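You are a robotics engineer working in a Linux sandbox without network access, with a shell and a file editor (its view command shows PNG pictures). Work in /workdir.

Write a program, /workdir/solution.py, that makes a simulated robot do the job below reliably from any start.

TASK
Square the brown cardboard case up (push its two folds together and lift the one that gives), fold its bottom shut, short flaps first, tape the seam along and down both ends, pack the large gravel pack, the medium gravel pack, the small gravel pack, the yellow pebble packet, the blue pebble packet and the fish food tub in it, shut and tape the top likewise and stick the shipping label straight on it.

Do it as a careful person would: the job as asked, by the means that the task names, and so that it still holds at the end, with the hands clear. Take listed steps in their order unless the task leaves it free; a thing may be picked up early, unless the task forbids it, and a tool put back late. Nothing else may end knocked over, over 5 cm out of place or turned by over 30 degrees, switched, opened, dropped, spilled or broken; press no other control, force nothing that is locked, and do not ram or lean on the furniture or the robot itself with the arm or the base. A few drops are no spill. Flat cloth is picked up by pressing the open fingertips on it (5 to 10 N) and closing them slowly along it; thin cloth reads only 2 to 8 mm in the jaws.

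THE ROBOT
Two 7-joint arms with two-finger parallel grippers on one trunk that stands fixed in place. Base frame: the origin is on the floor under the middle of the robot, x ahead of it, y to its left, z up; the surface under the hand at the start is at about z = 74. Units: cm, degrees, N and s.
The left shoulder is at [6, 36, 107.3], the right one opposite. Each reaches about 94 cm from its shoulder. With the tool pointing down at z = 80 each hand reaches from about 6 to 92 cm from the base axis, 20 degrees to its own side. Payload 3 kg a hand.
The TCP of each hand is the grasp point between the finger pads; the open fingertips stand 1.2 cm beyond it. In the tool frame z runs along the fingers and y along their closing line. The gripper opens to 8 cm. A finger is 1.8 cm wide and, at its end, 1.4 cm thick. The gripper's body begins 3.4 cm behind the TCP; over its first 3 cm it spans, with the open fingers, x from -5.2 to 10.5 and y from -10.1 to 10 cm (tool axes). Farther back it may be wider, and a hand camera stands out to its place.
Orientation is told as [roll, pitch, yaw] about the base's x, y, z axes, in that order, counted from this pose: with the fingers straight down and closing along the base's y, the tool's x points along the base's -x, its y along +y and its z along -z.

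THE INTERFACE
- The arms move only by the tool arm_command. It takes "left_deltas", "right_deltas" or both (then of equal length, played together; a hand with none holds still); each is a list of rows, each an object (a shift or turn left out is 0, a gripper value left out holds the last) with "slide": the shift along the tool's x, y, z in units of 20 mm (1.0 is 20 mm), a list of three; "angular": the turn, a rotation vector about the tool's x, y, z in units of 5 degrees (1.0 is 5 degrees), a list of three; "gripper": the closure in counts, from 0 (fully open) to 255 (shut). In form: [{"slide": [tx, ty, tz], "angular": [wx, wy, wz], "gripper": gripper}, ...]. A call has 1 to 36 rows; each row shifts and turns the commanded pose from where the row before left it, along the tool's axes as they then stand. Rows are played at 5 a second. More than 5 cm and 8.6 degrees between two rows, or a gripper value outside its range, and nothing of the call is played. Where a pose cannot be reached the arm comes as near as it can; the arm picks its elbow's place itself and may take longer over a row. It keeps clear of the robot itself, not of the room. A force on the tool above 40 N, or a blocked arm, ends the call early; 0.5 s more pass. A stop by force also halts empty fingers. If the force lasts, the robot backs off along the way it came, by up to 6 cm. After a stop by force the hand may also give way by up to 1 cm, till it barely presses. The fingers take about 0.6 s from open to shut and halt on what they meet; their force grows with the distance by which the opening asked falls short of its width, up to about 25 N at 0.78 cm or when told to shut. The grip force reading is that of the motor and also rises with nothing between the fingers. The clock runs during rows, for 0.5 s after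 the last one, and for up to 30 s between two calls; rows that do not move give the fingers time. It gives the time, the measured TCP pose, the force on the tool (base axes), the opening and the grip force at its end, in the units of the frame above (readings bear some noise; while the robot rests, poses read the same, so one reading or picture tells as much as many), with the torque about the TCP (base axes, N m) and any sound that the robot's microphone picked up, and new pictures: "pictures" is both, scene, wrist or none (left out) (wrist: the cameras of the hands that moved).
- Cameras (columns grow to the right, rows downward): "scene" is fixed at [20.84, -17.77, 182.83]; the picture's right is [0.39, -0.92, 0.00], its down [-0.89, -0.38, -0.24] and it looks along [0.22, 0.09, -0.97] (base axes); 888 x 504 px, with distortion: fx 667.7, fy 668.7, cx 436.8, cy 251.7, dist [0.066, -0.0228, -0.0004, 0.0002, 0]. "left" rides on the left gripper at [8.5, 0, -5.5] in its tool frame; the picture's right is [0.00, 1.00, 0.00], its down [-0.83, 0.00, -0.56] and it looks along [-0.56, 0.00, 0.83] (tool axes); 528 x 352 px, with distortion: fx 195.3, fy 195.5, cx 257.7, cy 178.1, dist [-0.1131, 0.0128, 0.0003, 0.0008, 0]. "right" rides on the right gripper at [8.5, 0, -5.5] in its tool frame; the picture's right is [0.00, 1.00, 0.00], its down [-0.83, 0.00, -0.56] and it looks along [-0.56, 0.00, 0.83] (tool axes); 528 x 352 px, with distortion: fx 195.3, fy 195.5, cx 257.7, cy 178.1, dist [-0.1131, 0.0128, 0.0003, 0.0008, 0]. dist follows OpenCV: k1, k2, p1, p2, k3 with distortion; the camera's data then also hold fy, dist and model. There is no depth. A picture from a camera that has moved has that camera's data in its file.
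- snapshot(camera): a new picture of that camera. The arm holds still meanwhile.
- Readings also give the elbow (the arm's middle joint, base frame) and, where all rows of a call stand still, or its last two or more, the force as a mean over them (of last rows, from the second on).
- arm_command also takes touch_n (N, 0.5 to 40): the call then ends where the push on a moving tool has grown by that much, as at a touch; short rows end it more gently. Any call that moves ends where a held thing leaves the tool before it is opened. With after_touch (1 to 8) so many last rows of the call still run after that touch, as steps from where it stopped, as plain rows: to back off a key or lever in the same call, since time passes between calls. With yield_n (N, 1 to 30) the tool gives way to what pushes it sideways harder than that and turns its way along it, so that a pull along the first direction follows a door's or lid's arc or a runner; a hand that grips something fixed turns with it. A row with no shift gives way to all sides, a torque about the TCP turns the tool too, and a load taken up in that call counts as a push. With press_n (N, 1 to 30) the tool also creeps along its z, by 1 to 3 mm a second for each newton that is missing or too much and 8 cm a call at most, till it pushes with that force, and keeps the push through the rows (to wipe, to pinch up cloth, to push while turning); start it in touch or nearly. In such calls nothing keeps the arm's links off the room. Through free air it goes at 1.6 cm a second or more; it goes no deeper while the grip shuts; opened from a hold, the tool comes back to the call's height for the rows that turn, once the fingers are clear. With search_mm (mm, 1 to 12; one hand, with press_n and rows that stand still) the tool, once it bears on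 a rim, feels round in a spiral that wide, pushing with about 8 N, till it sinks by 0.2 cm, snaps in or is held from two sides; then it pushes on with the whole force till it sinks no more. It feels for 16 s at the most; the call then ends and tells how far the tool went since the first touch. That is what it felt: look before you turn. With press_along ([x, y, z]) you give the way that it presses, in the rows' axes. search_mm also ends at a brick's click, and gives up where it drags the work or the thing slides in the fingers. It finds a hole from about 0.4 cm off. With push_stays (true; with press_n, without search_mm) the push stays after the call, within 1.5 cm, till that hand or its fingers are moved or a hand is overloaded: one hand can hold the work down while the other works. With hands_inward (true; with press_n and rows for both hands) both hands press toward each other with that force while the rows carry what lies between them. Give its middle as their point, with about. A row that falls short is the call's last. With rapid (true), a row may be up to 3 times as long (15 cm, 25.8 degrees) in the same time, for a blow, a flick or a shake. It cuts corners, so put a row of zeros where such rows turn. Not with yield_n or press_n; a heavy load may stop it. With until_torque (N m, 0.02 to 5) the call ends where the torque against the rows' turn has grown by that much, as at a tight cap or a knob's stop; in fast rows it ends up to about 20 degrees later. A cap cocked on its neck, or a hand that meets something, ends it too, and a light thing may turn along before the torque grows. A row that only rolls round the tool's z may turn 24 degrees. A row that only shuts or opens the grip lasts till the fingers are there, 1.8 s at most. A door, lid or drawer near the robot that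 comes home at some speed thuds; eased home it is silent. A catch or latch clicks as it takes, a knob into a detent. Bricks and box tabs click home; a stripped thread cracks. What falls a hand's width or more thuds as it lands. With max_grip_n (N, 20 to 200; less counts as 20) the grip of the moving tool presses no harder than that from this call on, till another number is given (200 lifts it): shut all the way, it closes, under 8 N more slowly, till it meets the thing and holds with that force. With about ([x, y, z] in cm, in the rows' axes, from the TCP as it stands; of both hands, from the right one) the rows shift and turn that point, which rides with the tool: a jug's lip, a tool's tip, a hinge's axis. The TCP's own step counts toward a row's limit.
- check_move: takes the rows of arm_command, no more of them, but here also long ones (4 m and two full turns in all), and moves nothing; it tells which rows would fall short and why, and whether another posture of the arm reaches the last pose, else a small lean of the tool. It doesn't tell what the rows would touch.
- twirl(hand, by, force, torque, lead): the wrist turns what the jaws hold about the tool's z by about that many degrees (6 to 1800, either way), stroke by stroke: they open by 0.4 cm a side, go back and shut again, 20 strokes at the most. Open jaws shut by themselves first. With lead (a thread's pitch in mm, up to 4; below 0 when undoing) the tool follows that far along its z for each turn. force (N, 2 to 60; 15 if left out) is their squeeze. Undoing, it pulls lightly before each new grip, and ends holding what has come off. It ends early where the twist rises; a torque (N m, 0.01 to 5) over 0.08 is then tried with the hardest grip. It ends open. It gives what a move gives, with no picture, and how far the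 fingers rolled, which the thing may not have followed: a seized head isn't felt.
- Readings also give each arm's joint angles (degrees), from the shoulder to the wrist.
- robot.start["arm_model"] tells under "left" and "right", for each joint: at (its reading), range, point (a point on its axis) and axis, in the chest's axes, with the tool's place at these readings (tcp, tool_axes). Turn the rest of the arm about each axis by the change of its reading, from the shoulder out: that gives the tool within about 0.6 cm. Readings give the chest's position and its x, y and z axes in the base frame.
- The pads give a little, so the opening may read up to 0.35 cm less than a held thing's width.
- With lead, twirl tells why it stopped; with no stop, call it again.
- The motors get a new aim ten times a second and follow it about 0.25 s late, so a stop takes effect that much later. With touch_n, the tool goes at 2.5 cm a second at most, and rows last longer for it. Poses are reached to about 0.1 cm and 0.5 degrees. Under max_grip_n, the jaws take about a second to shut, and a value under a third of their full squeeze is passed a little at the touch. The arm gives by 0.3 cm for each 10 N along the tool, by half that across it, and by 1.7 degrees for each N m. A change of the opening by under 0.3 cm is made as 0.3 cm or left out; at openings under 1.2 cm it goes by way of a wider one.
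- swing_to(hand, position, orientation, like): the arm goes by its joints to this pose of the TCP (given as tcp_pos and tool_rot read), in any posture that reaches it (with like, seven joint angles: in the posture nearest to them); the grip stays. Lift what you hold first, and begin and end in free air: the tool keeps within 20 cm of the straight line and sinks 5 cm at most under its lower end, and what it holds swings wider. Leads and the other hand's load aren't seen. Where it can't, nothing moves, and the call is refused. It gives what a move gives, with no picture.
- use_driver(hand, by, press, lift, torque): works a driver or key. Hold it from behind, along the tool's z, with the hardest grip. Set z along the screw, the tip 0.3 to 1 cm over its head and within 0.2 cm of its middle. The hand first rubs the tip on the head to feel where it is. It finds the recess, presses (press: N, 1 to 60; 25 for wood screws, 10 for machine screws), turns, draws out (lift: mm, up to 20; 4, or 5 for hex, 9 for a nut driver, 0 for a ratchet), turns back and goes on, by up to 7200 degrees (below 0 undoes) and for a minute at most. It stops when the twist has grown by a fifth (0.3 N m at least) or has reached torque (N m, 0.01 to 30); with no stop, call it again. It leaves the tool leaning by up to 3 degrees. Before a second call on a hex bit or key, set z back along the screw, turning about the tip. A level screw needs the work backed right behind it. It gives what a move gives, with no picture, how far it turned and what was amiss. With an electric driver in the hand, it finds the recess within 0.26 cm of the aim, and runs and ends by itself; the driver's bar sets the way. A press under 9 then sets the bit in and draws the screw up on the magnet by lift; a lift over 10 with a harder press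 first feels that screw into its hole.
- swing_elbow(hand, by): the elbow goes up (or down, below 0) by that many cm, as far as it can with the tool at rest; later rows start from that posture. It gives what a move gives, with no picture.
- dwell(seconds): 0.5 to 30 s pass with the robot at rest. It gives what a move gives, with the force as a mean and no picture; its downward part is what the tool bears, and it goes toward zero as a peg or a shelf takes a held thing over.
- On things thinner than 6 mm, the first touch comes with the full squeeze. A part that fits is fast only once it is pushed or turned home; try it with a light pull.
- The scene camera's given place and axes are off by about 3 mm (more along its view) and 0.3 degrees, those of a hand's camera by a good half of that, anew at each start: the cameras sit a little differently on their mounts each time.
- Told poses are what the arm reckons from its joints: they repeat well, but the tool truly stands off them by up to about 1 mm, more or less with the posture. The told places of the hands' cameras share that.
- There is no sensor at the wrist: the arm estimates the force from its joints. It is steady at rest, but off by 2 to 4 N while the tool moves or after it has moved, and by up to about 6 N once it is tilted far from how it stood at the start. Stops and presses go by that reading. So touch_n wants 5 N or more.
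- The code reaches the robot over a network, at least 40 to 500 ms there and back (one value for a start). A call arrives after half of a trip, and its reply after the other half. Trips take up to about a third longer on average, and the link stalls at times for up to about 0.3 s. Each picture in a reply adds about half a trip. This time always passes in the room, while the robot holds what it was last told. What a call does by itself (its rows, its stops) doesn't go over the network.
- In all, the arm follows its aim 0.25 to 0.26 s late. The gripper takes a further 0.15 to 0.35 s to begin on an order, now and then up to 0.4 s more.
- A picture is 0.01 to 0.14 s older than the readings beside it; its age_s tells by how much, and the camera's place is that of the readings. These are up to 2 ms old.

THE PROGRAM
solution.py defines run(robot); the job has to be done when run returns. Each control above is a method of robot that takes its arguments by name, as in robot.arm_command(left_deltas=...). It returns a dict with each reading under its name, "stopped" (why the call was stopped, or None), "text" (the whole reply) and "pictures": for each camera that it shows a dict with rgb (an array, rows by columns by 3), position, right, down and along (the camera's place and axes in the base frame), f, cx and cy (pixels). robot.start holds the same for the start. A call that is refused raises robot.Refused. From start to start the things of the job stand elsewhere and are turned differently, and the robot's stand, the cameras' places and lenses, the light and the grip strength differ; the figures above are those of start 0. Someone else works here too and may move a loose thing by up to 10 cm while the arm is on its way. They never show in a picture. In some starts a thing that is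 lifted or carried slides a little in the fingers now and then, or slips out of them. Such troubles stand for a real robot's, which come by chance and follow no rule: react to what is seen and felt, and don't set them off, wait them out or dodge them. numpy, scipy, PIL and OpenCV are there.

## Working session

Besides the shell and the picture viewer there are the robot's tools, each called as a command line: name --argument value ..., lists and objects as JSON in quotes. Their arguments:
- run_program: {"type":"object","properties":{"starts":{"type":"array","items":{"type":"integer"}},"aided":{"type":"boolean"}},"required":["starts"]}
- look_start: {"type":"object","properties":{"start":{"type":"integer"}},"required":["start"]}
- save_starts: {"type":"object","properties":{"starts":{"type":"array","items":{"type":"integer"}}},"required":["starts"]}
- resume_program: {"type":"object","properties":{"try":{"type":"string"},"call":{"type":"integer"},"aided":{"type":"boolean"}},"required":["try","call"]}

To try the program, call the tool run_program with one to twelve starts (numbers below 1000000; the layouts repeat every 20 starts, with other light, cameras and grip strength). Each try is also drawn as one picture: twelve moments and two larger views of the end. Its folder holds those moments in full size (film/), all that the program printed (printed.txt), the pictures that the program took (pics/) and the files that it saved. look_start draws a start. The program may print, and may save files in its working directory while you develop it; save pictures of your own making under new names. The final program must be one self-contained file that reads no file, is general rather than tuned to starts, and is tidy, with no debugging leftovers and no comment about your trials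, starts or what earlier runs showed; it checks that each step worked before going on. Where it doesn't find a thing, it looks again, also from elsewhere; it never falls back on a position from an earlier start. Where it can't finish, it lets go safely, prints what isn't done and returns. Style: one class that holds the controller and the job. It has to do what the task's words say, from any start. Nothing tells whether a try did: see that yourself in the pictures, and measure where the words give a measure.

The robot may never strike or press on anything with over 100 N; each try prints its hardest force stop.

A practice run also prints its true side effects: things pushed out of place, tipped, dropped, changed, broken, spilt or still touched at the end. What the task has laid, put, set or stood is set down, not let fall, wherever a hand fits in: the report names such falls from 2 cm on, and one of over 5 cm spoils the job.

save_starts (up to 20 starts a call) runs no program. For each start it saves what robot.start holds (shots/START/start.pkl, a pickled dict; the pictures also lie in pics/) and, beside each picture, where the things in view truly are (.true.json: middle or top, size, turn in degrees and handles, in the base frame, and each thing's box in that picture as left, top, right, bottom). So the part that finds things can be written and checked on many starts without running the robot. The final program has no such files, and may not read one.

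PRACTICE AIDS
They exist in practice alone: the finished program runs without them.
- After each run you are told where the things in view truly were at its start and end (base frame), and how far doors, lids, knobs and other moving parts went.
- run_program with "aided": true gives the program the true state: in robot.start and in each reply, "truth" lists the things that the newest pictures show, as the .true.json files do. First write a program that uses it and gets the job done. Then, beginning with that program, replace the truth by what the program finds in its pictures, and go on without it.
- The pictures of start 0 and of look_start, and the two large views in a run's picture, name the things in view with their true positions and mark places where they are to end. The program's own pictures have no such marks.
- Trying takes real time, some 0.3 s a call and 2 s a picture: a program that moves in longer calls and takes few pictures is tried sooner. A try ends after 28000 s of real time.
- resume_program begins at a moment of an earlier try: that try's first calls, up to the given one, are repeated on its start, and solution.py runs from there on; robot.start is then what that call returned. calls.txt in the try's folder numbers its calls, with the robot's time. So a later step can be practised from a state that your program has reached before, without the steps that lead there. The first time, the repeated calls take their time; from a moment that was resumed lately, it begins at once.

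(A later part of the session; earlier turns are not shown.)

View /workdir/tmp/a.png

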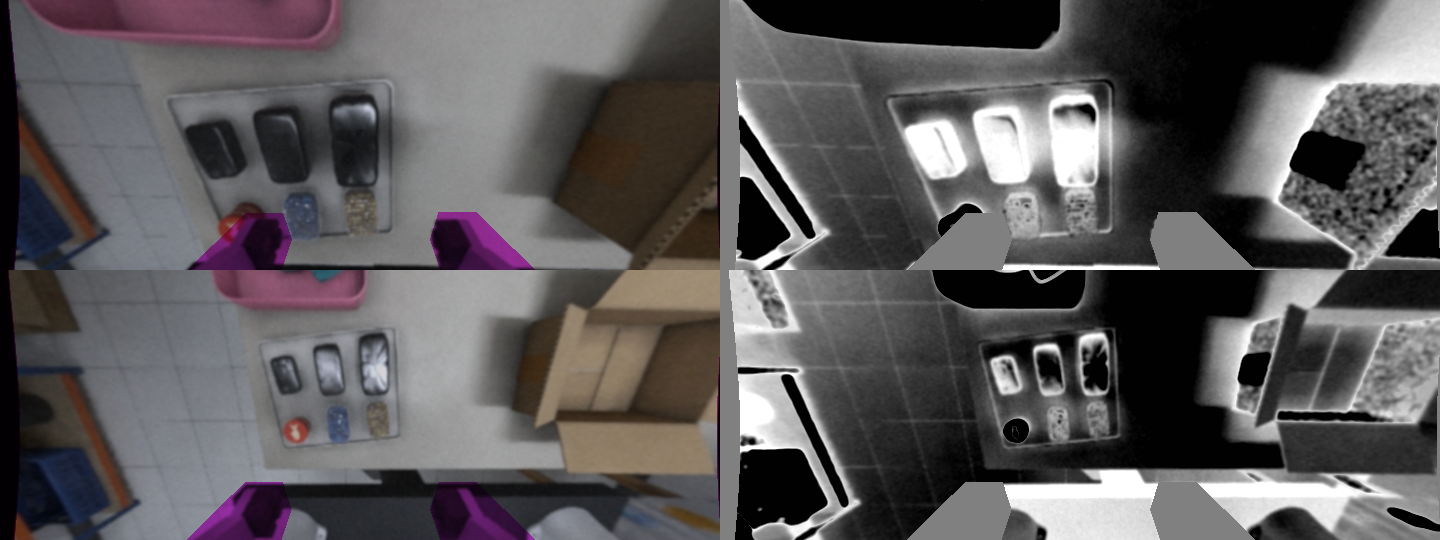

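```bash
cd /workdir; wc -l src/*; cat mk.sh; cat src/a_head.py src/ab_see.py
```

```text
   99 src/a_head.py
  292 src/ab_see.py
  153 src/b_ctrl.py
  129 src/c_look.py
  107 src/d_square.py
  156 src/dev.py
  112 src/f_flaps.py
  213 src/g_tape.py
   84 src/h_pack.py
   82 src/i_label.py
   91 src/j_job.py
   32 src/x1.py
   20 src/x10.py
   10 src/x11.py
    5 src/x12.py
   24 src/x13.py
   22 src/x14.py
    3 src/x15.py
    8 src/x16.py
   14 src/x17.py
   16 src/x2.py
   14 src/x3.py
    3 src/x4.py
   27 src/x5.py
   10 src/x6.py
   12 src/x7.py
    4 src/x8.py
   11 src/x9.py
    2 src/xall.py
 1755 total
#!/bin/bash
# mk.sh x1.py : dev build
cd /workdir/src; cat a_head.py ab_see.py [b-k]_*.py dev.py "$@" > /workdir/solution.py; python3 -c "import ast;ast.parse(open('/workdir/solution.py').read())"
"""Make up a cardboard case, pack it, tape it and label it with a two-armed robot.

Units are cm, degrees, N and s. A pose is a pair (position, rotation matrix of the tool).
A site is (x, y, yaw): a frame that lies on the table top.
"""
import contextlib
import functools
import itertools
import math

import cv2
import numpy as np
from scipy.optimize import minimize
from scipy.spatial.transform import Rotation

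TABLE = 74.0
DOWN = np.diag([-1.0, 1.0, -1.0])   # the tool with its fingers straight down
SIDES = (('left', 1), ('right', -1))
OPEN, SHUT = 0, 255
TIP = 1.2                           # the fingertips' distance beyond the TCP
HALF_LENGTH, HALF_WIDTH, HEIGHT = 12.3, 8.3, 10.3   # the made-up case, outside
TRAY_FLOOR = 0.4
LABEL = (9.6, 6.4)
FEEDER_TOP = 7.5


class Trouble(Exception):
    """A step of the job did not work."""


class Short(Trouble):
    """An arm could not reach its aim."""


def vec(*a):
    return np.array(a, float)


def unit(v):
    return np.asarray(v, float) / np.linalg.norm(v)


def sin(a):
    return math.sin(math.radians(a))


def cos(a):
    return math.cos(math.radians(a))


def tan(a):
    return math.tan(math.radians(a))


def rx(a):
    return np.array([[1, 0, 0], [0, cos(a), -sin(a)], [0, sin(a), cos(a)]])


def ry(a):
    return np.array([[cos(a), 0, sin(a)], [0, 1, 0], [-sin(a), 0, cos(a)]])


def rz(a):
    return np.array([[cos(a), -sin(a), 0], [sin(a), cos(a), 0], [0, 0, 1]])


def ramp(t, a, b):
    return min(1.0, max(0.0, (t - a) / (b - a)))


def wrap(a, period=360):
    return (a + period / 2) % period - period / 2


def angle_between(a, b):
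    return math.degrees(Rotation.from_matrix(a.T @ b).magnitude())


def world(site, p):
    """A point given in a site's frame, in the base frame."""
    return vec(site[0], site[1], TABLE) + rz(site[2]) @ np.asarray(p, float)


def local(site, p):
    return rz(-site[2]) @ (np.asarray(p, float) - vec(site[0], site[1], TABLE))


def tool_at(site, p, rot, point=(0, 0, 0)):
    """The pose that puts a point of the tool at p, with p and rot given in a site's frame."""
    return world(site, np.asarray(p, float) - rot @ np.asarray(point, float)), rz(site[2]) @ rot


def closure(opening):
    return round(255 * (1 - min(opening, 8.0) / 8))


def moved(pose, *shift):
    return pose[0] + vec(*shift), pose[1]

# ---- shapes: lists of convex parts, each given by its corners ----

def block(xs, ys, zs):
    return np.array(list(itertools.product(xs, ys, zs)), float)


def drum(x, y, radius, zs):
    return np.array([(x + radius * cos(a), y + radius * sin(a), z) for a in range(0, 360, 20) for z in zs])


def placed(site, parts):
    turn, origin = rz(site[2]).T, vec(site[0], site[1], TABLE)
    return [part @ turn + origin for part in parts]


def case_shape(turns, bottom, top, shear=0.0):
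    """The case after so many quarter turns about its length (0: upright, 2: bottom up).
    bottom and top are the angles of the short and the long flaps, 90 when shut."""
    x, y, z = HALF_WIDTH - 0.1, HALF_LENGTH - 0.1, 5.0
    parts = [block((-x, x), (-y, y), (-z,))] if bottom[1] > 80 else []
    for s in (1, -1):
        parts += [block((s * x,), (-y, y), (-z, z)), block((-x, x), (s * y,), (-z, z))]
        for end, (short, long) in ((1, top), (-1, bottom)):
            parts.append(np.array([(u, s * (y - r * sin(short)), end * (z - 0.3 + r * cos(short)))
                                   for u in (0.2 - x, x - 0.2) for r in (0, 8)]))
            parts.append(np.array([(s * (x - r * sin(long)), v, end * (z + r * cos(long)))
                                   for v in (0.2 - y, y - 0.2) for r in (0, 8)]))
    turn = ry(90 * turns) @ np.array([[cos(shear), 0, 0], [sin(shear), 1, 0], [0, 0, 1]])
    return [part @ turn.T + vec(0, 0, MIDDLE[turns]) for part in parts]


def pillow(size):
    """A pack with rounded edges that lies on the tray."""
    ball = np.array([p / np.linalg.norm(p) for p in block(*[(-1, 0, 1)] * 3) if p.any()])
    core = block(*[(1 - side / 2, side / 2 - 1) for side in size]) + vec(0, 0, TRAY_FLOOR + size[2] / 2)
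    return [(core[:, None] + ball).reshape(-1, 3)]


MIDDLE = (5.15, 8.3, 13.0, 8.3)     # the height of the case's middle after 0 to 3 quarter turns
FLAT = [block((-13, 13), (-40.35, -0.15), (0.1, 0.6))]     # from the middle of its left fold
GUN = [block((-15.3, -1), (-2.85, -0.55), (1.5, 4.3)), drum(3.8, 0.85, 5.35, (0.5, 5.3))]
FEEDER = [block((-2.4, 9.4), (-6, 6), (0, FEEDER_TOP - 0.1))]   # from the middle of the label on it


# How the tape gun can rest: its roll about the handle, its pitch and the height of its middle. It belongs in the first.
STANCES = ((0, 0, 2.9), (180, 0, 2.9), (90, -6.6, 4.6), (-90, -20, 4.8), (-90, 48, 8.7))


def gun_at(site, stance):
    """The coloured parts of the tape gun, and the plate that hides some of them when it is upturned."""
    roll, pitch, height = stance
    plate = [np.array([(-3.7, -3.2, 0), (-3.7, 2, 0), (6.8, 2, 0), (14.2, -5.2, 0), (4.4, -5.4, 0)])] * (roll == 180)
    parts = GUN + [drum(14.1, -5.05, 1.2, (0.5, 5.3))] * (abs(roll) == 90)
    return tuple(placed(site, [(part - vec(0, 0, 2.9)) @ (ry(pitch) @ rx(roll)).T + vec(0, 0, height) for part in group])
                 for group in (parts, plate))


def label_shape(z):
    return [block((-LABEL[0] / 2, LABEL[0] / 2), (-LABEL[1] / 2, LABEL[1] / 2), (z,))]


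def feeder_at(site):
    return placed(site, FEEDER), placed(site, label_shape(FEEDER_TOP))


# ---- vision ----
# A view is a picture without its distortion. Its tone holds, per pixel, how much redder, bluer and
# brighter than the table it is (as logarithms). Evidence is a map from -1 (not the thing) to 1 (the thing).

def make_view(picture, pose, opening):
    lens = np.array([[picture['f'], 0, picture['cx']], [0, picture['fy'], picture['cy']], [0, 0, 1]])
    plain, size = np.array([[200, 0, 360], [0, 200, 225], [0, 0, 1.0]]), (720, 450)
    maps = cv2.initUndistortRectifyMap(lens, np.array(picture['dist']), None, plain, size, cv2.CV_32FC1)
    rgb = np.log(cv2.remap(cv2.GaussianBlur(picture['rgb'].astype(np.float32), (0, 0), 0.6), *maps, cv2.INTER_LINEAR) + 3)
    view = {'eye': vec(*picture['position']), 'lens': plain @ np.array([picture[k] for k in ('right', 'down', 'along')]),
            'tone': np.dstack([rgb[..., 0] - rgb[..., 1], rgb[..., 2] - rgb[..., 1], rgb[..., 1]]),
            'seen': cv2.remap(np.ones(picture['rgb'].shape[:2], np.float32), *maps, cv2.INTER_LINEAR) > 0.99}
    hand = [block((-2.2, 2.2), (-11, 11), (-3.5, -5))]
    for s in (1, -1):
        inner = s * (opening / 2 - 0.2)
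        hand.append(np.vstack([block((-1.0, 1.1), (inner, inner + s * 1.8), (-1.2, 1.3)),
                               block((-1.0, 1.1), (inner + s * 0.6, inner + s * 3.2), (-3.4,))]))
    view['seen'] &= outline(view, [part @ pose[1].T + pose[0] for part in hand]) == 0
    return view


def pixels(view, points):
    p = (np.asarray(points, float) - view['eye']) @ view['lens'].T
    return p[..., :2] / np.maximum(p[..., 2:], 0.5)


def at_height(view, pixel, z):
    ray = np.linalg.solve(view['lens'], vec(*pixel, 1))
    return view['eye'] + ray * (TABLE + z - view['eye'][2]) / min(ray[2], -1e-3)


def outline(view, parts, holes=()):
    """The mask of the pixels that the parts cover."""
    mask = np.zeros(view['seen'].shape, np.uint8)
    for value, group in ((1, parts), (0, holes)):
        for points in group:
            cv2.fillConvexPoly(mask, cv2.convexHull(np.int32(np.round(16 * pixels(view, points)))), value, shift=4)
    return mask


def sample(view, image, points):
    """The image's values at points in the room; nan where they are not seen."""
    uv = np.float32(pixels(view, points))
    values = cv2.remap(image, uv[..., 0], uv[..., 1], cv2.INTER_LINEAR)
    values[cv2.remap(np.uint8(view['seen']), uv[..., 0], uv[..., 1], cv2.INTER_NEAREST) == 0] = np.nan
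    return values


def table_tone(view):
    """The table is the least warm of the large bright areas on the bench."""
    tones = view['tone'][view['seen'] & (outline(view, placed((0, 0, 0), [block((42, 68), (-66, 36), (0,))])) > 0)]
    tones = tones[tones[:, 2] > np.percentile(tones[:, 2], 30)]
    warmth = tones[:, 0] - tones[:, 1]
    return np.median(tones[abs(warmth - np.percentile(warmth, 25)) < 0.1], axis=0)


def table_edge(views):
    """The x at which the tone changes most, all along the bench."""
    xs = np.arange(18, 55, 0.25)
    points = np.array([[(x, y, TABLE) for x in xs] for y in range(-70, 36)])
    tone = np.vstack([sample(view, view['tone'], points) for view in views])
    step = sum(tone[:, 8 - k:len(xs) - k] - tone[:, k:len(xs) - 8 + k] for k in range(4)) * (4, 4, 1)
    strength = [np.linalg.norm(np.median(s[np.isfinite(s[:, 0])], axis=0)) if np.isfinite(s[:, 0]).sum() > 60 else 0
                for s in step.transpose(1, 0, 2)]
    return xs[4 + int(np.argmax(strength))]


def tape_lengths(views, site, top):
    """How much of the seam is bare, and how far the tape runs down the left and the right end."""
    def taped(views, line):
        across = np.array([-5, -4, -1.4, -0.8, 0.8, 1.4, 4, 5])[:, None, None] * vec(1, 0, 0)
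        points = placed(site, [line + across])[0]
        tone = np.ma.masked_invalid([sample(view, view['tone'], points) for view in views])
        redder, _, brighter = (tone[:, 2:6].mean(axis=1) - tone[:, [0, 1, 6, 7]].mean(axis=1)).mean(axis=0).filled(1).T
        return (redder > 0.025) & (redder + 0.5 * np.maximum(brighter, 0) > 0.055)

    bare = 0.5 * np.sum(~taped(views, np.array([(0, y, top) for y in np.arange(-11.5, 11.6, 0.5)])))
    depths = np.arange(1, 7, 0.25)
    legs = [taped([view], np.array([(0, s * HALF_LENGTH, top - d) for d in depths])) for view, s in zip(views, (1, -1))]
    return bare, [1 + 0.25 * leg.sum() for leg in legs]


def gun_sag(view, pose):
    """How far the nose of the held tape gun hangs under its line. The gun pivots on its handle's end,
    so the lower rim of its roll moves along an arc. None if the roll is not seen on that arc."""
    dips = np.arange(-8, 24, 0.2)
    arc = np.array([ry(dip) @ vec(13.5, 6.3, -3.8) + vec(-10.3, 0, 1.4) for dip in dips])
    tone = sample(view, view['tone'], (arc @ (pose[1] @ DOWN @ ry(21)).T + pose[0])[None])[0]
    warmth = np.nan_to_num(tone[:, 0] - tone[:, 1], nan=0.2)
    past = np.flatnonzero((np.maximum.accumulate(warmth) > 0.45) & (warmth < 0.12))
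    return 27.6 * sin(dips[past[0]] - 1) if len(past) else None


def above(values, level, softness):
    return np.clip((values - level) / softness, -1, 1)


def card(tone):
    return np.minimum(above(tone[..., 0] - tone[..., 1], 0.22, 0.15), above(-tone[..., 1], 0.05, 0.05))


def dark(tone):
    return above(-tone[..., 2], 0.7, 0.3)


def black(tone):
    tint = np.abs(cv2.GaussianBlur(tone, (0, 0), 1.5)[..., :2]).max(axis=-1)
    return np.minimum(above(-np.exp(tone[..., 2]), -0.56, 0.36), above(-tint, -0.3, 0.08))


def white(tone):
    return above(tone[..., 1] - tone[..., 0], -0.2, 0.1)


def vivid(tone):
    return np.maximum(above(tone[..., 0] - tone[..., 1], 0.62, 0.15), above(tone[..., 1] - tone[..., 0], 0.45, 0.3))


def yellow(tone):
    fine, coarse = (cv2.GaussianBlur(tone[..., 0] - tone[..., 1], (0, 0), blur) for blur in (1.2, 3))
    return np.minimum(above(fine, 0.1, 0.11), above(-coarse, -0.36, 0.05))


def blue(tone):
    return above(cv2.GaussianBlur(tone[..., 1], (0, 0), 1.0), 0.17, 0.08)


def red(tone):
    return np.minimum(above(tone[..., 0], 0.45, 0.2), above(-tone[..., 1], -0.08, 0.05))


def weigh(views, colour):
    return [(view, np.float32(colour(view['tone']) * view['seen'])) for view in views]


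def support(evidence, shape):
    """How much evidence the shape covers. A shape is a list of parts, or parts and holes."""
    parts, holes = shape if isinstance(shape, tuple) else (shape, ())
    total = 0.0
    for view, weights in evidence:
        mask = outline(view, parts, holes)
        total += cv2.mean(weights, mask)[0] * cv2.countNonZero(mask)
    return total


def match(evidence, shape, band):
    """From 0 to 1: how well the shape's outline follows an edge of the evidence."""
    parts, holes = shape if isinstance(shape, tuple) else (shape, ())
    inner, outer, brush = [], [], np.ones((2 * band + 1,) * 2, np.uint8)
    for view, weights in evidence:
        mask = outline(view, parts, holes)
        inner.append(weights[(mask > cv2.erode(mask, brush)) & view['seen']])
        outer.append(weights[(mask < cv2.dilate(mask, brush)) & view['seen']])
    inner, outer = np.concatenate(inner), np.concatenate(outer)
    return (inner.mean() - outer.mean()) / 2 if min(len(inner), len(outer)) > 50 else 0.0


def climb(score, guess, steps, spans=()):
    """The parameters near the guess with the highest score, and that score. With spans, a grid
    of so many steps to each side is searched first."""
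    guess, steps = np.array(guess, float), np.array(steps, float)

    def cost(offset):
        return -score(guess + steps * offset)

    spans = list(spans) + [0] * (len(steps) - len(spans))
    best = np.array(min(itertools.product(*[range(-n, n + 1) for n in spans]), key=cost), float)
    for size in (1.0, 0.2):
        simplex = np.vstack([best, best + size * np.eye(len(best))])
        best = minimize(cost, best, method='Nelder-Mead',
                        options={'initial_simplex': simplex, 'xatol': 0.02, 'fatol': 1e9, 'maxfev': 300}).x
    return guess + steps * best, -cost(best)


def fit(evidence, shape, guess, steps, spans=(), band=4):
    """The parameters for which shape(parameters) covers the evidence best, and how well it then matches."""
    found, _ = climb(lambda p: support(evidence, shape(p)), guess, steps, spans)
    return found, match(evidence, shape(found), band)


def contrast(view, weights, corners):
    """From 0 to 1: how much higher the evidence is just inside a convex thing's outline than just outside."""
    hull = cv2.convexHull(np.float32(pixels(view, corners)))[:, 0]
    hull = np.vstack([hull, hull[:1]])
    run = np.append(0, np.cumsum(np.linalg.norm(np.diff(hull, axis=0), axis=1)))
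    rim = np.column_stack([np.interp(np.arange(60) * run[-1] / 60, run, c) for c in hull.T])
    out = (np.roll(rim, -1, 0) - np.roll(rim, 1, 0))[:, ::-1] * (1, -1)
    out /= np.linalg.norm(out, axis=1, keepdims=True) + 1e-9
    uv = np.float32(rim + vec(-3, -2, -1, 1, 2, 3)[:, None, None] * out * max(1.0, run[-1] / 160))
    values = cv2.remap(weights, uv[..., 0], uv[..., 1], cv2.INTER_LINEAR, borderValue=np.nan)
    return float(np.nansum(values[:3] - values[3:])) / values.size


def search(view, weights, size, xs, ys, count=3):
    """The likeliest sites of a small thing in a part of the table, each with its contrast."""
    grid = np.meshgrid(np.arange(*xs, 0.25), np.arange(*ys, 0.25), indexing='ij')
    plan = np.nan_to_num(sample(view, weights, np.dstack([*grid, np.full_like(grid[0], TABLE + 0.7 * size[2])])))
    u, v = np.meshgrid(*[np.arange(-8, 8.1, 0.25)] * 2, indexing='ij')
    yaws, scores, shape = range(0, 180, 15), [], goods_shape(size)
    for yaw in yaws:
        beyond = np.maximum(abs(u * cos(yaw) + v * sin(yaw)) - size[0] / 2, abs(v * cos(yaw) - u * sin(yaw)) - size[1] / 2)
        inner, outer = (-1.2 < beyond) & (beyond < 0), (0.2 < beyond) & (beyond < 1.6)
        scores.append(cv2.filter2D(plan, -1, inner / inner.sum() - outer / outer.sum()))
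    scores, found = np.array(scores), []
    for _ in range(count):
        k, i, j = np.unravel_index(scores.argmax(), scores.shape)
        scores[:, np.hypot(grid[0] - grid[0][i, j], grid[1] - grid[1][i, j]) < 5] = -2
        found.append(climb(lambda p: contrast(view, weights, placed(p, shape)[0]),
                           (grid[0][i, j], grid[1][i, j], yaws[k]), (0.5, 0.5, 6), (2, 2, 1)))
    return found


# name: size, colour, the hand's pitch and roll in the case, and the place of the TCP there
GOODS = {
    'large gravel pack': ((10.8, 5.4, 3.9), black, 10, -28, (-0.9, -6.0, 4.9)),
    'medium gravel pack': ((9.2, 5.0, 3.3), black, 24, 31, (0.5, 5.8, 4.8)),
    'small gravel pack': ((7.0, 4.4, 2.8), black, 24, 0, (0.8, 0.0, 3.0)),
    'yellow pebble packet': ((7.6, 4.7, 2.6), yellow, 8, -20, (-0.8, -6.5, 7.6)),
    'blue pebble packet': ((7.6, 4.7, 2.6), blue, 10, 21, (-0.8, 6.2, 7.1)),
    'fish food tub': ((4.8, 4.8, 3.8), red, 15, 0, (0.5, 0.0, 6.3)),
}


def goods_shape(size):
    return [drum(0, 0, size[0] / 2, (TRAY_FLOOR, TRAY_FLOOR + size[2]))] if size[0] == size[1] else pillow(size)
```

```bash
cd /workdir; cat src/b_ctrl.py src/c_look.py
```

```text
class Packer:
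    HOME = {'left': (vec(34, 20, 116), DOWN), 'right': (vec(34, -48, 116), DOWN)}
    ALOFT = 116
    EASY = [0, -15, 0, 135, 0, 60, 0]   # a posture far from all joint limits

    def __init__(self, robot):
        self.robot = robot
        self.reply = robot.start
        self.aim = {}
        self.adopt('left', 'right')
        self.table = {}                     # the table's tone in each hand's camera
        self.edge = None                    # the x of the table's near edge
        self.site = self.gun = self.label = None    # where the case, the tape gun and the label were last seen
        self.bench = self.gun_place = None          # where the case is worked on, and where the gun belongs
        self.case = {'turns': 1, 'bottom': (0, 0), 'top': (0, 0)}
        self.shear = 0.0                    # how far the case's walls are out of square
        self.sag = 0.0                      # how far the held tape gun's nose is out of line
        self.unloaded = vec(0, 0, 0)        # the force reading with the tape gun in free air
        self.rips = 0                       # how often tape was heard coming off its roll
        self.held = None                    # which of the goods is in the left hand
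        self.goods = {}                     # the sites of the goods that are still to be packed

    # ---- controller ----

    def pose(self, hand):
        turn = Rotation.from_euler('xyz', self.reply[hand + '_tool_rot'], degrees=True).as_matrix()
        return vec(*self.reply[hand + '_tcp_pos']), turn @ DOWN

    def force(self, hand):
        return vec(*self.reply[hand + '_contact_force'])

    def width(self, hand):
        return self.reply[hand + '_width']

    def squeeze(self):
        """How hard the hands push toward each other."""
        return np.linalg.norm(self.force('left')[:2] - self.force('right')[:2]) / 2

    def adopt(self, *hands):
        """Take the measured pose as the commanded one, as the robot does after a stop."""
        for hand in hands:
            self.aim[hand] = self.pose(hand)

    def rows(self, ways, step, turn, grips):
        """Cut the hands' ways into equal numbers of rows."""
        rows = {hand: [] for hand in ways}
        for poses in zip(*ways.values()):
            legs = dict(zip(ways, poses))
            n = max(max(1, math.ceil(np.linalg.norm(p - self.aim[hand][0]) / step),
                        math.ceil(angle_between(self.aim[hand][1], rot) / turn))
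                    for hand, (p, rot) in legs.items())
            for hand, (p, rot) in legs.items():
                p0, now = self.aim[hand]
                spin = Rotation.from_matrix(now.T @ rot).as_rotvec() / n
                for _ in range(n):
                    row = {'slide': (now.T @ (p - p0) / n / 2).tolist(),
                           'angular': (np.degrees(spin) / 5).tolist()}
                    if grips.get(hand) is not None:
                        row['gripper'] = int(grips[hand])
                    rows[hand].append(row)
                    now = now @ Rotation.from_rotvec(spin).as_matrix()
                self.aim[hand] = (np.array(p, float), now)
        return rows

    def move(self, ways, step=4.0, turn=8.0, grips=None, **options):
        """Lead the hands through lists of poses. Tells whether a touch ended the move."""
        rows = self.rows(ways, step, turn, grips or {})
        count = len(next(iter(rows.values())))
        for i in range(0, count, 36):
            self.reply = self.robot.arm_command(
                **{hand + '_deltas': r[i:i + 36] for hand, r in rows.items()}, **options)
            self.rips += sum(line.count('rip') for line in self.reply['text'].split('\n') if line.startswith('heard'))
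            why = self.reply['stopped']
            if why:
                if 'touch_n' in options and 'as was asked' in why:
                    self.adopt(*ways)
                    return True
                self.adopt('left', 'right')
                raise Trouble(why.split(';')[0])
        for hand in ways:
            (p, rot), (p1, rot1) = self.pose(hand), self.aim[hand]
            if 'press_n' in options or 'yield_n' in options:
                self.adopt(hand)
            elif np.linalg.norm(p - p1) > 1 + 0.05 * np.linalg.norm(self.force(hand)) or angle_between(rot, rot1) > 6:
                self.adopt(hand)
                raise Short('the %s hand fell short of its aim' % hand)
        return False

    def go(self, hand, *poses, grip=None, **options):
        return self.move({hand: list(poses)}, grips={hand: grip}, **options)

    def both(self, *pairs, grip=None, **options):
        """Lead both hands through pairs of poses (left, right)."""
        return self.move({'left': [p[0] for p in pairs], 'right': [p[1] for p in pairs]},
                         grips={'left': grip, 'right': grip}, **options)

    def shift(self, hand, *by, **options):
        return self.go(hand, moved(self.aim[hand], *by), **options)

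    def rise(self, hand, z, step=2.0):
        """Lift a hand straight up to a height, or as far toward it as the arm reaches."""
        if self.aim[hand][0][2] < z - 1:
            with contextlib.suppress(Short):
                self.shift(hand, 0, 0, z - self.aim[hand][0][2], step=step)

    def grip(self, hand, closure, **options):
        self.reply = self.robot.arm_command(**{hand + '_deltas': [{'gripper': int(closure)}] * 3}, **options)
        return self.width(hand)

    def swing(self, hand, pose, like=None):
        """Take up a posture high above the work, then come down to the pose."""
        self.rise(hand, self.ALOFT, 4)
        angles = Rotation.from_matrix(pose[1] @ DOWN.T).as_euler('xyz', degrees=True)
        shoulder = vec(6, 36 * dict(SIDES)[hand])
        x, y = shoulder + (pose[0][:2] - shoulder) * min(1.0, 62 / np.linalg.norm(pose[0][:2] - shoulder))
        try:
            self.reply = self.robot.swing_to(hand=hand, position=[x, y, max(pose[0][2], self.ALOFT)],
                                             orientation=angles.tolist(), like=[float(q) for q in like or self.EASY])
        except self.robot.Refused as refusal:
            raise Trouble('the %s arm could not swing: %s' % (hand, refusal)) from refusal
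        self.adopt(hand)
        if self.reply['stopped']:
            raise Trouble(self.reply['stopped'].split(';')[0])
        self.go(hand, pose)

    def home(self, *hands):
        for hand in hands or self.HOME:
            self.swing(hand, self.HOME[hand])

    def wait(self, seconds):
        self.reply = self.robot.dwell(seconds=seconds)

    def back_out(self, *hands):
        """Open the hands and lift them clear."""
        for hand in hands:
            self.grip(hand, OPEN)
            with contextlib.suppress(Trouble):
                self.shift(hand, 0, 0, max(2.0, min(14.0, self.ALOFT - self.aim[hand][0][2])), step=2)
            self.adopt(hand)

    @staticmethod
    def retry(step, tries, recover):
        """Do a step; where it fails, recover and do it again."""
        for attempt in range(tries):
            try:
                if attempt:
                    recover()
                return step()
            except Trouble as trouble:
                if attempt == tries - 1:
                    raise
                print('Trying again, as %s.' % trouble)

    # ---- looking ----

    def picture(self, hand):
        return self.robot.snapshot(camera=hand)['pictures'][hand]

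    def look(self, *hands):
        views = []
        for hand in hands:
            view = make_view(self.picture(hand), self.pose(hand), self.width(hand))
            if hand not in self.table:
                self.table[hand] = table_tone(view)
            view['tone'] -= self.table[hand]
            views.append(view)
        return views

    def hover(self, hand, x, y, height):
        """Hold an open hand where its camera has the point (x, y) well in view."""
        self.swing(hand, (vec(x - 2, y, TABLE + height), DOWN))
        if self.width(hand) < 7.5:
            self.grip(hand, OPEN)

    def survey(self):
        """Find the table's edge and the rough places of all things, from high above."""
        for ahead in (0, 12):
            for hand, (p, _) in self.HOME.items():
                self.hover(hand, p[0] + 2 + ahead, p[1], p[2] - TABLE + ahead / 2)
            views = self.look('left', 'right')
            self.edge = self.edge or table_edge(views)
            self.site, case = fit(weigh(views, card), lambda p: placed(p, FLAT), (52, 0, 0), (5, 5, 12), (4, 4, 2))
            self.gun, gun = fit(weigh(views[1:], vivid), lambda p: placed(p, GUN), (55, -60, 10), (3, 3, 15), (7, 6, 2))
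            self.label, label = fit(weigh(views[1:], dark), feeder_at, (70, -50, 0), (3, 3, 10), (6, 5))
            self.goods.update(self.spot_goods(views[0], GOODS, placed(self.site, FLAT), self.site[1] - 5))
            if min(case, gun, label) > 0.3 and len(self.goods) == len(GOODS):
                return
        if min(case, gun, label) <= 0.3 or not self.goods:
            raise Trouble('not all things of the job were found')

    def spot_goods(self, view, names, case, left_of=-80):
        """The sites of those of the named goods that lie free in the view."""
        free = outline(view, case + placed(self.gun, GUN) + placed(self.label, FEEDER))
        free = view['seen'] & (cv2.dilate(free, np.ones((7, 7), np.uint8)) == 0)
        options = []
        for name in names:
            size, colour = GOODS[name][:2]
            weights = np.float32(np.where(free, colour(view['tone']), np.nan))
            sites = search(view, weights, size, (self.edge, self.edge + 33), (left_of, 50))
            last = self.goods.get(name, vec(np.inf, np.inf))[:2]
            options.append([(name, site, quality - 0.35 + 0.2 * (np.linalg.norm(site[:2] - last) < 2.5))
                            for site, quality in sites if quality > 0.35] + [None])
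        choices = [[option for option in choice if option] for choice in itertools.product(*options)]
        apart = [choice for choice in choices
                 if all(np.linalg.norm(a[1][:2] - b[1][:2]) > 4.2 for a, b in itertools.combinations(choice, 2))]
        return {name: site for name, site, _ in max(apart, key=lambda choice: sum(option[2] for option in choice))}

    def find(self, what, hands, colour, shapes, guess, stand, least=0.45, band=4):
        """Fit one of several shapes in new pictures, from elsewhere if need be. stand(site, extra) brings the
        cameras over a site. Returns the site, the shape's name and the views, once the thing lies where the
        cameras expected it."""
        def best(steps, spans=()):
            fits = [(*fit(evidence, shape, guess, steps[:len(guess)], spans, band), name) for name, shape in shapes.items()]
            return max(fits, key=lambda f: f[1])

        extra = 0
        for _ in range(6):
            stand(guess, extra)
            views = self.look(*hands)
            evidence = weigh(views, colour)
            found = best((1.5, 1.5, 4, 4))
            if found[1] < least + 0.1:
                found = max(found, best((3, 3, 15, 4), (8, 8, 12) if extra else (4, 4, 2)), key=lambda f: f[1])
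            site, quality, name = found
            if quality < least:
                extra += 5
            elif np.linalg.norm(site[:2] - guess[:2]) < 4:
                return site, name, views
            else:
                guess, extra = site, 0
            if extra > 10:
                break
        raise Trouble('the %s was not seen as it should be' % what)

    def confirm(self, what, hands, colour, shape, site, least):
        """Look once more just before taking hold of a thing, as someone may have moved it."""
        found, quality = fit(weigh(self.look(*hands), colour), shape, site, (1.5, 1.5, 4), band=9)
        self.same_place(what, site, found, quality > least)

    @staticmethod
    def same_place(what, site, found, seen):
        if not seen or np.linalg.norm(found[:2] - site[:2]) > 1.4:
            raise Trouble('the %s is no longer where it was' % what)

    def beside(self, x, y, height, extra=0):
        """Hold both cameras above the ends of something that high."""
        for hand, s in SIDES:
            self.hover(hand, x - extra / 2, y + 25 * s, min(height + 22, 44) + extra)

    def find_flat(self):
        def stand(site, extra):
            self.beside(*world(site, (0, -20, 0))[:2], 8, extra)

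        self.site = self.find('flat case', ('left', 'right'), card, {0: lambda p: placed(p, FLAT)}, self.site, stand)[0]

    def find_case(self, **state):
        """Find the case, which should now be in this state."""
        self.case.update(state)

        def stand(site, extra):
            self.beside(site[0], site[1], max(part[:, 2].max() for part in case_shape(**self.case)), extra)

        shapes = {0: lambda p: placed(p, case_shape(**self.case, shear=p[3]))}
        found, _, views = self.find('case', ('left', 'right'), card, shapes, vec(*self.site, 0), stand, 0.48, 9)
        self.site, self.shear = found[:3], found[3]
        return views

    def find_gun(self):
        """Find the tape gun. Returns its stance."""
        def stand(site, extra):
            self.hover('right', site[0] - 3 - extra / 2, site[1], 28 + extra)

        shapes = {stance: functools.partial(gun_at, stance=stance) for stance in STANCES}
        self.gun, stance, _ = self.find('tape gun', ('right',), vivid, shapes, vec(*self.gun), stand, 0.32)
        return stance

    def find_label(self):
        def stand(site, extra):
            self.hover('right', site[0] - 3 - extra / 2, site[1], 26 + extra)

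        self.label = self.find('label', ('right',), dark, {0: feeder_at}, self.label, stand, 0.3)[0]
```

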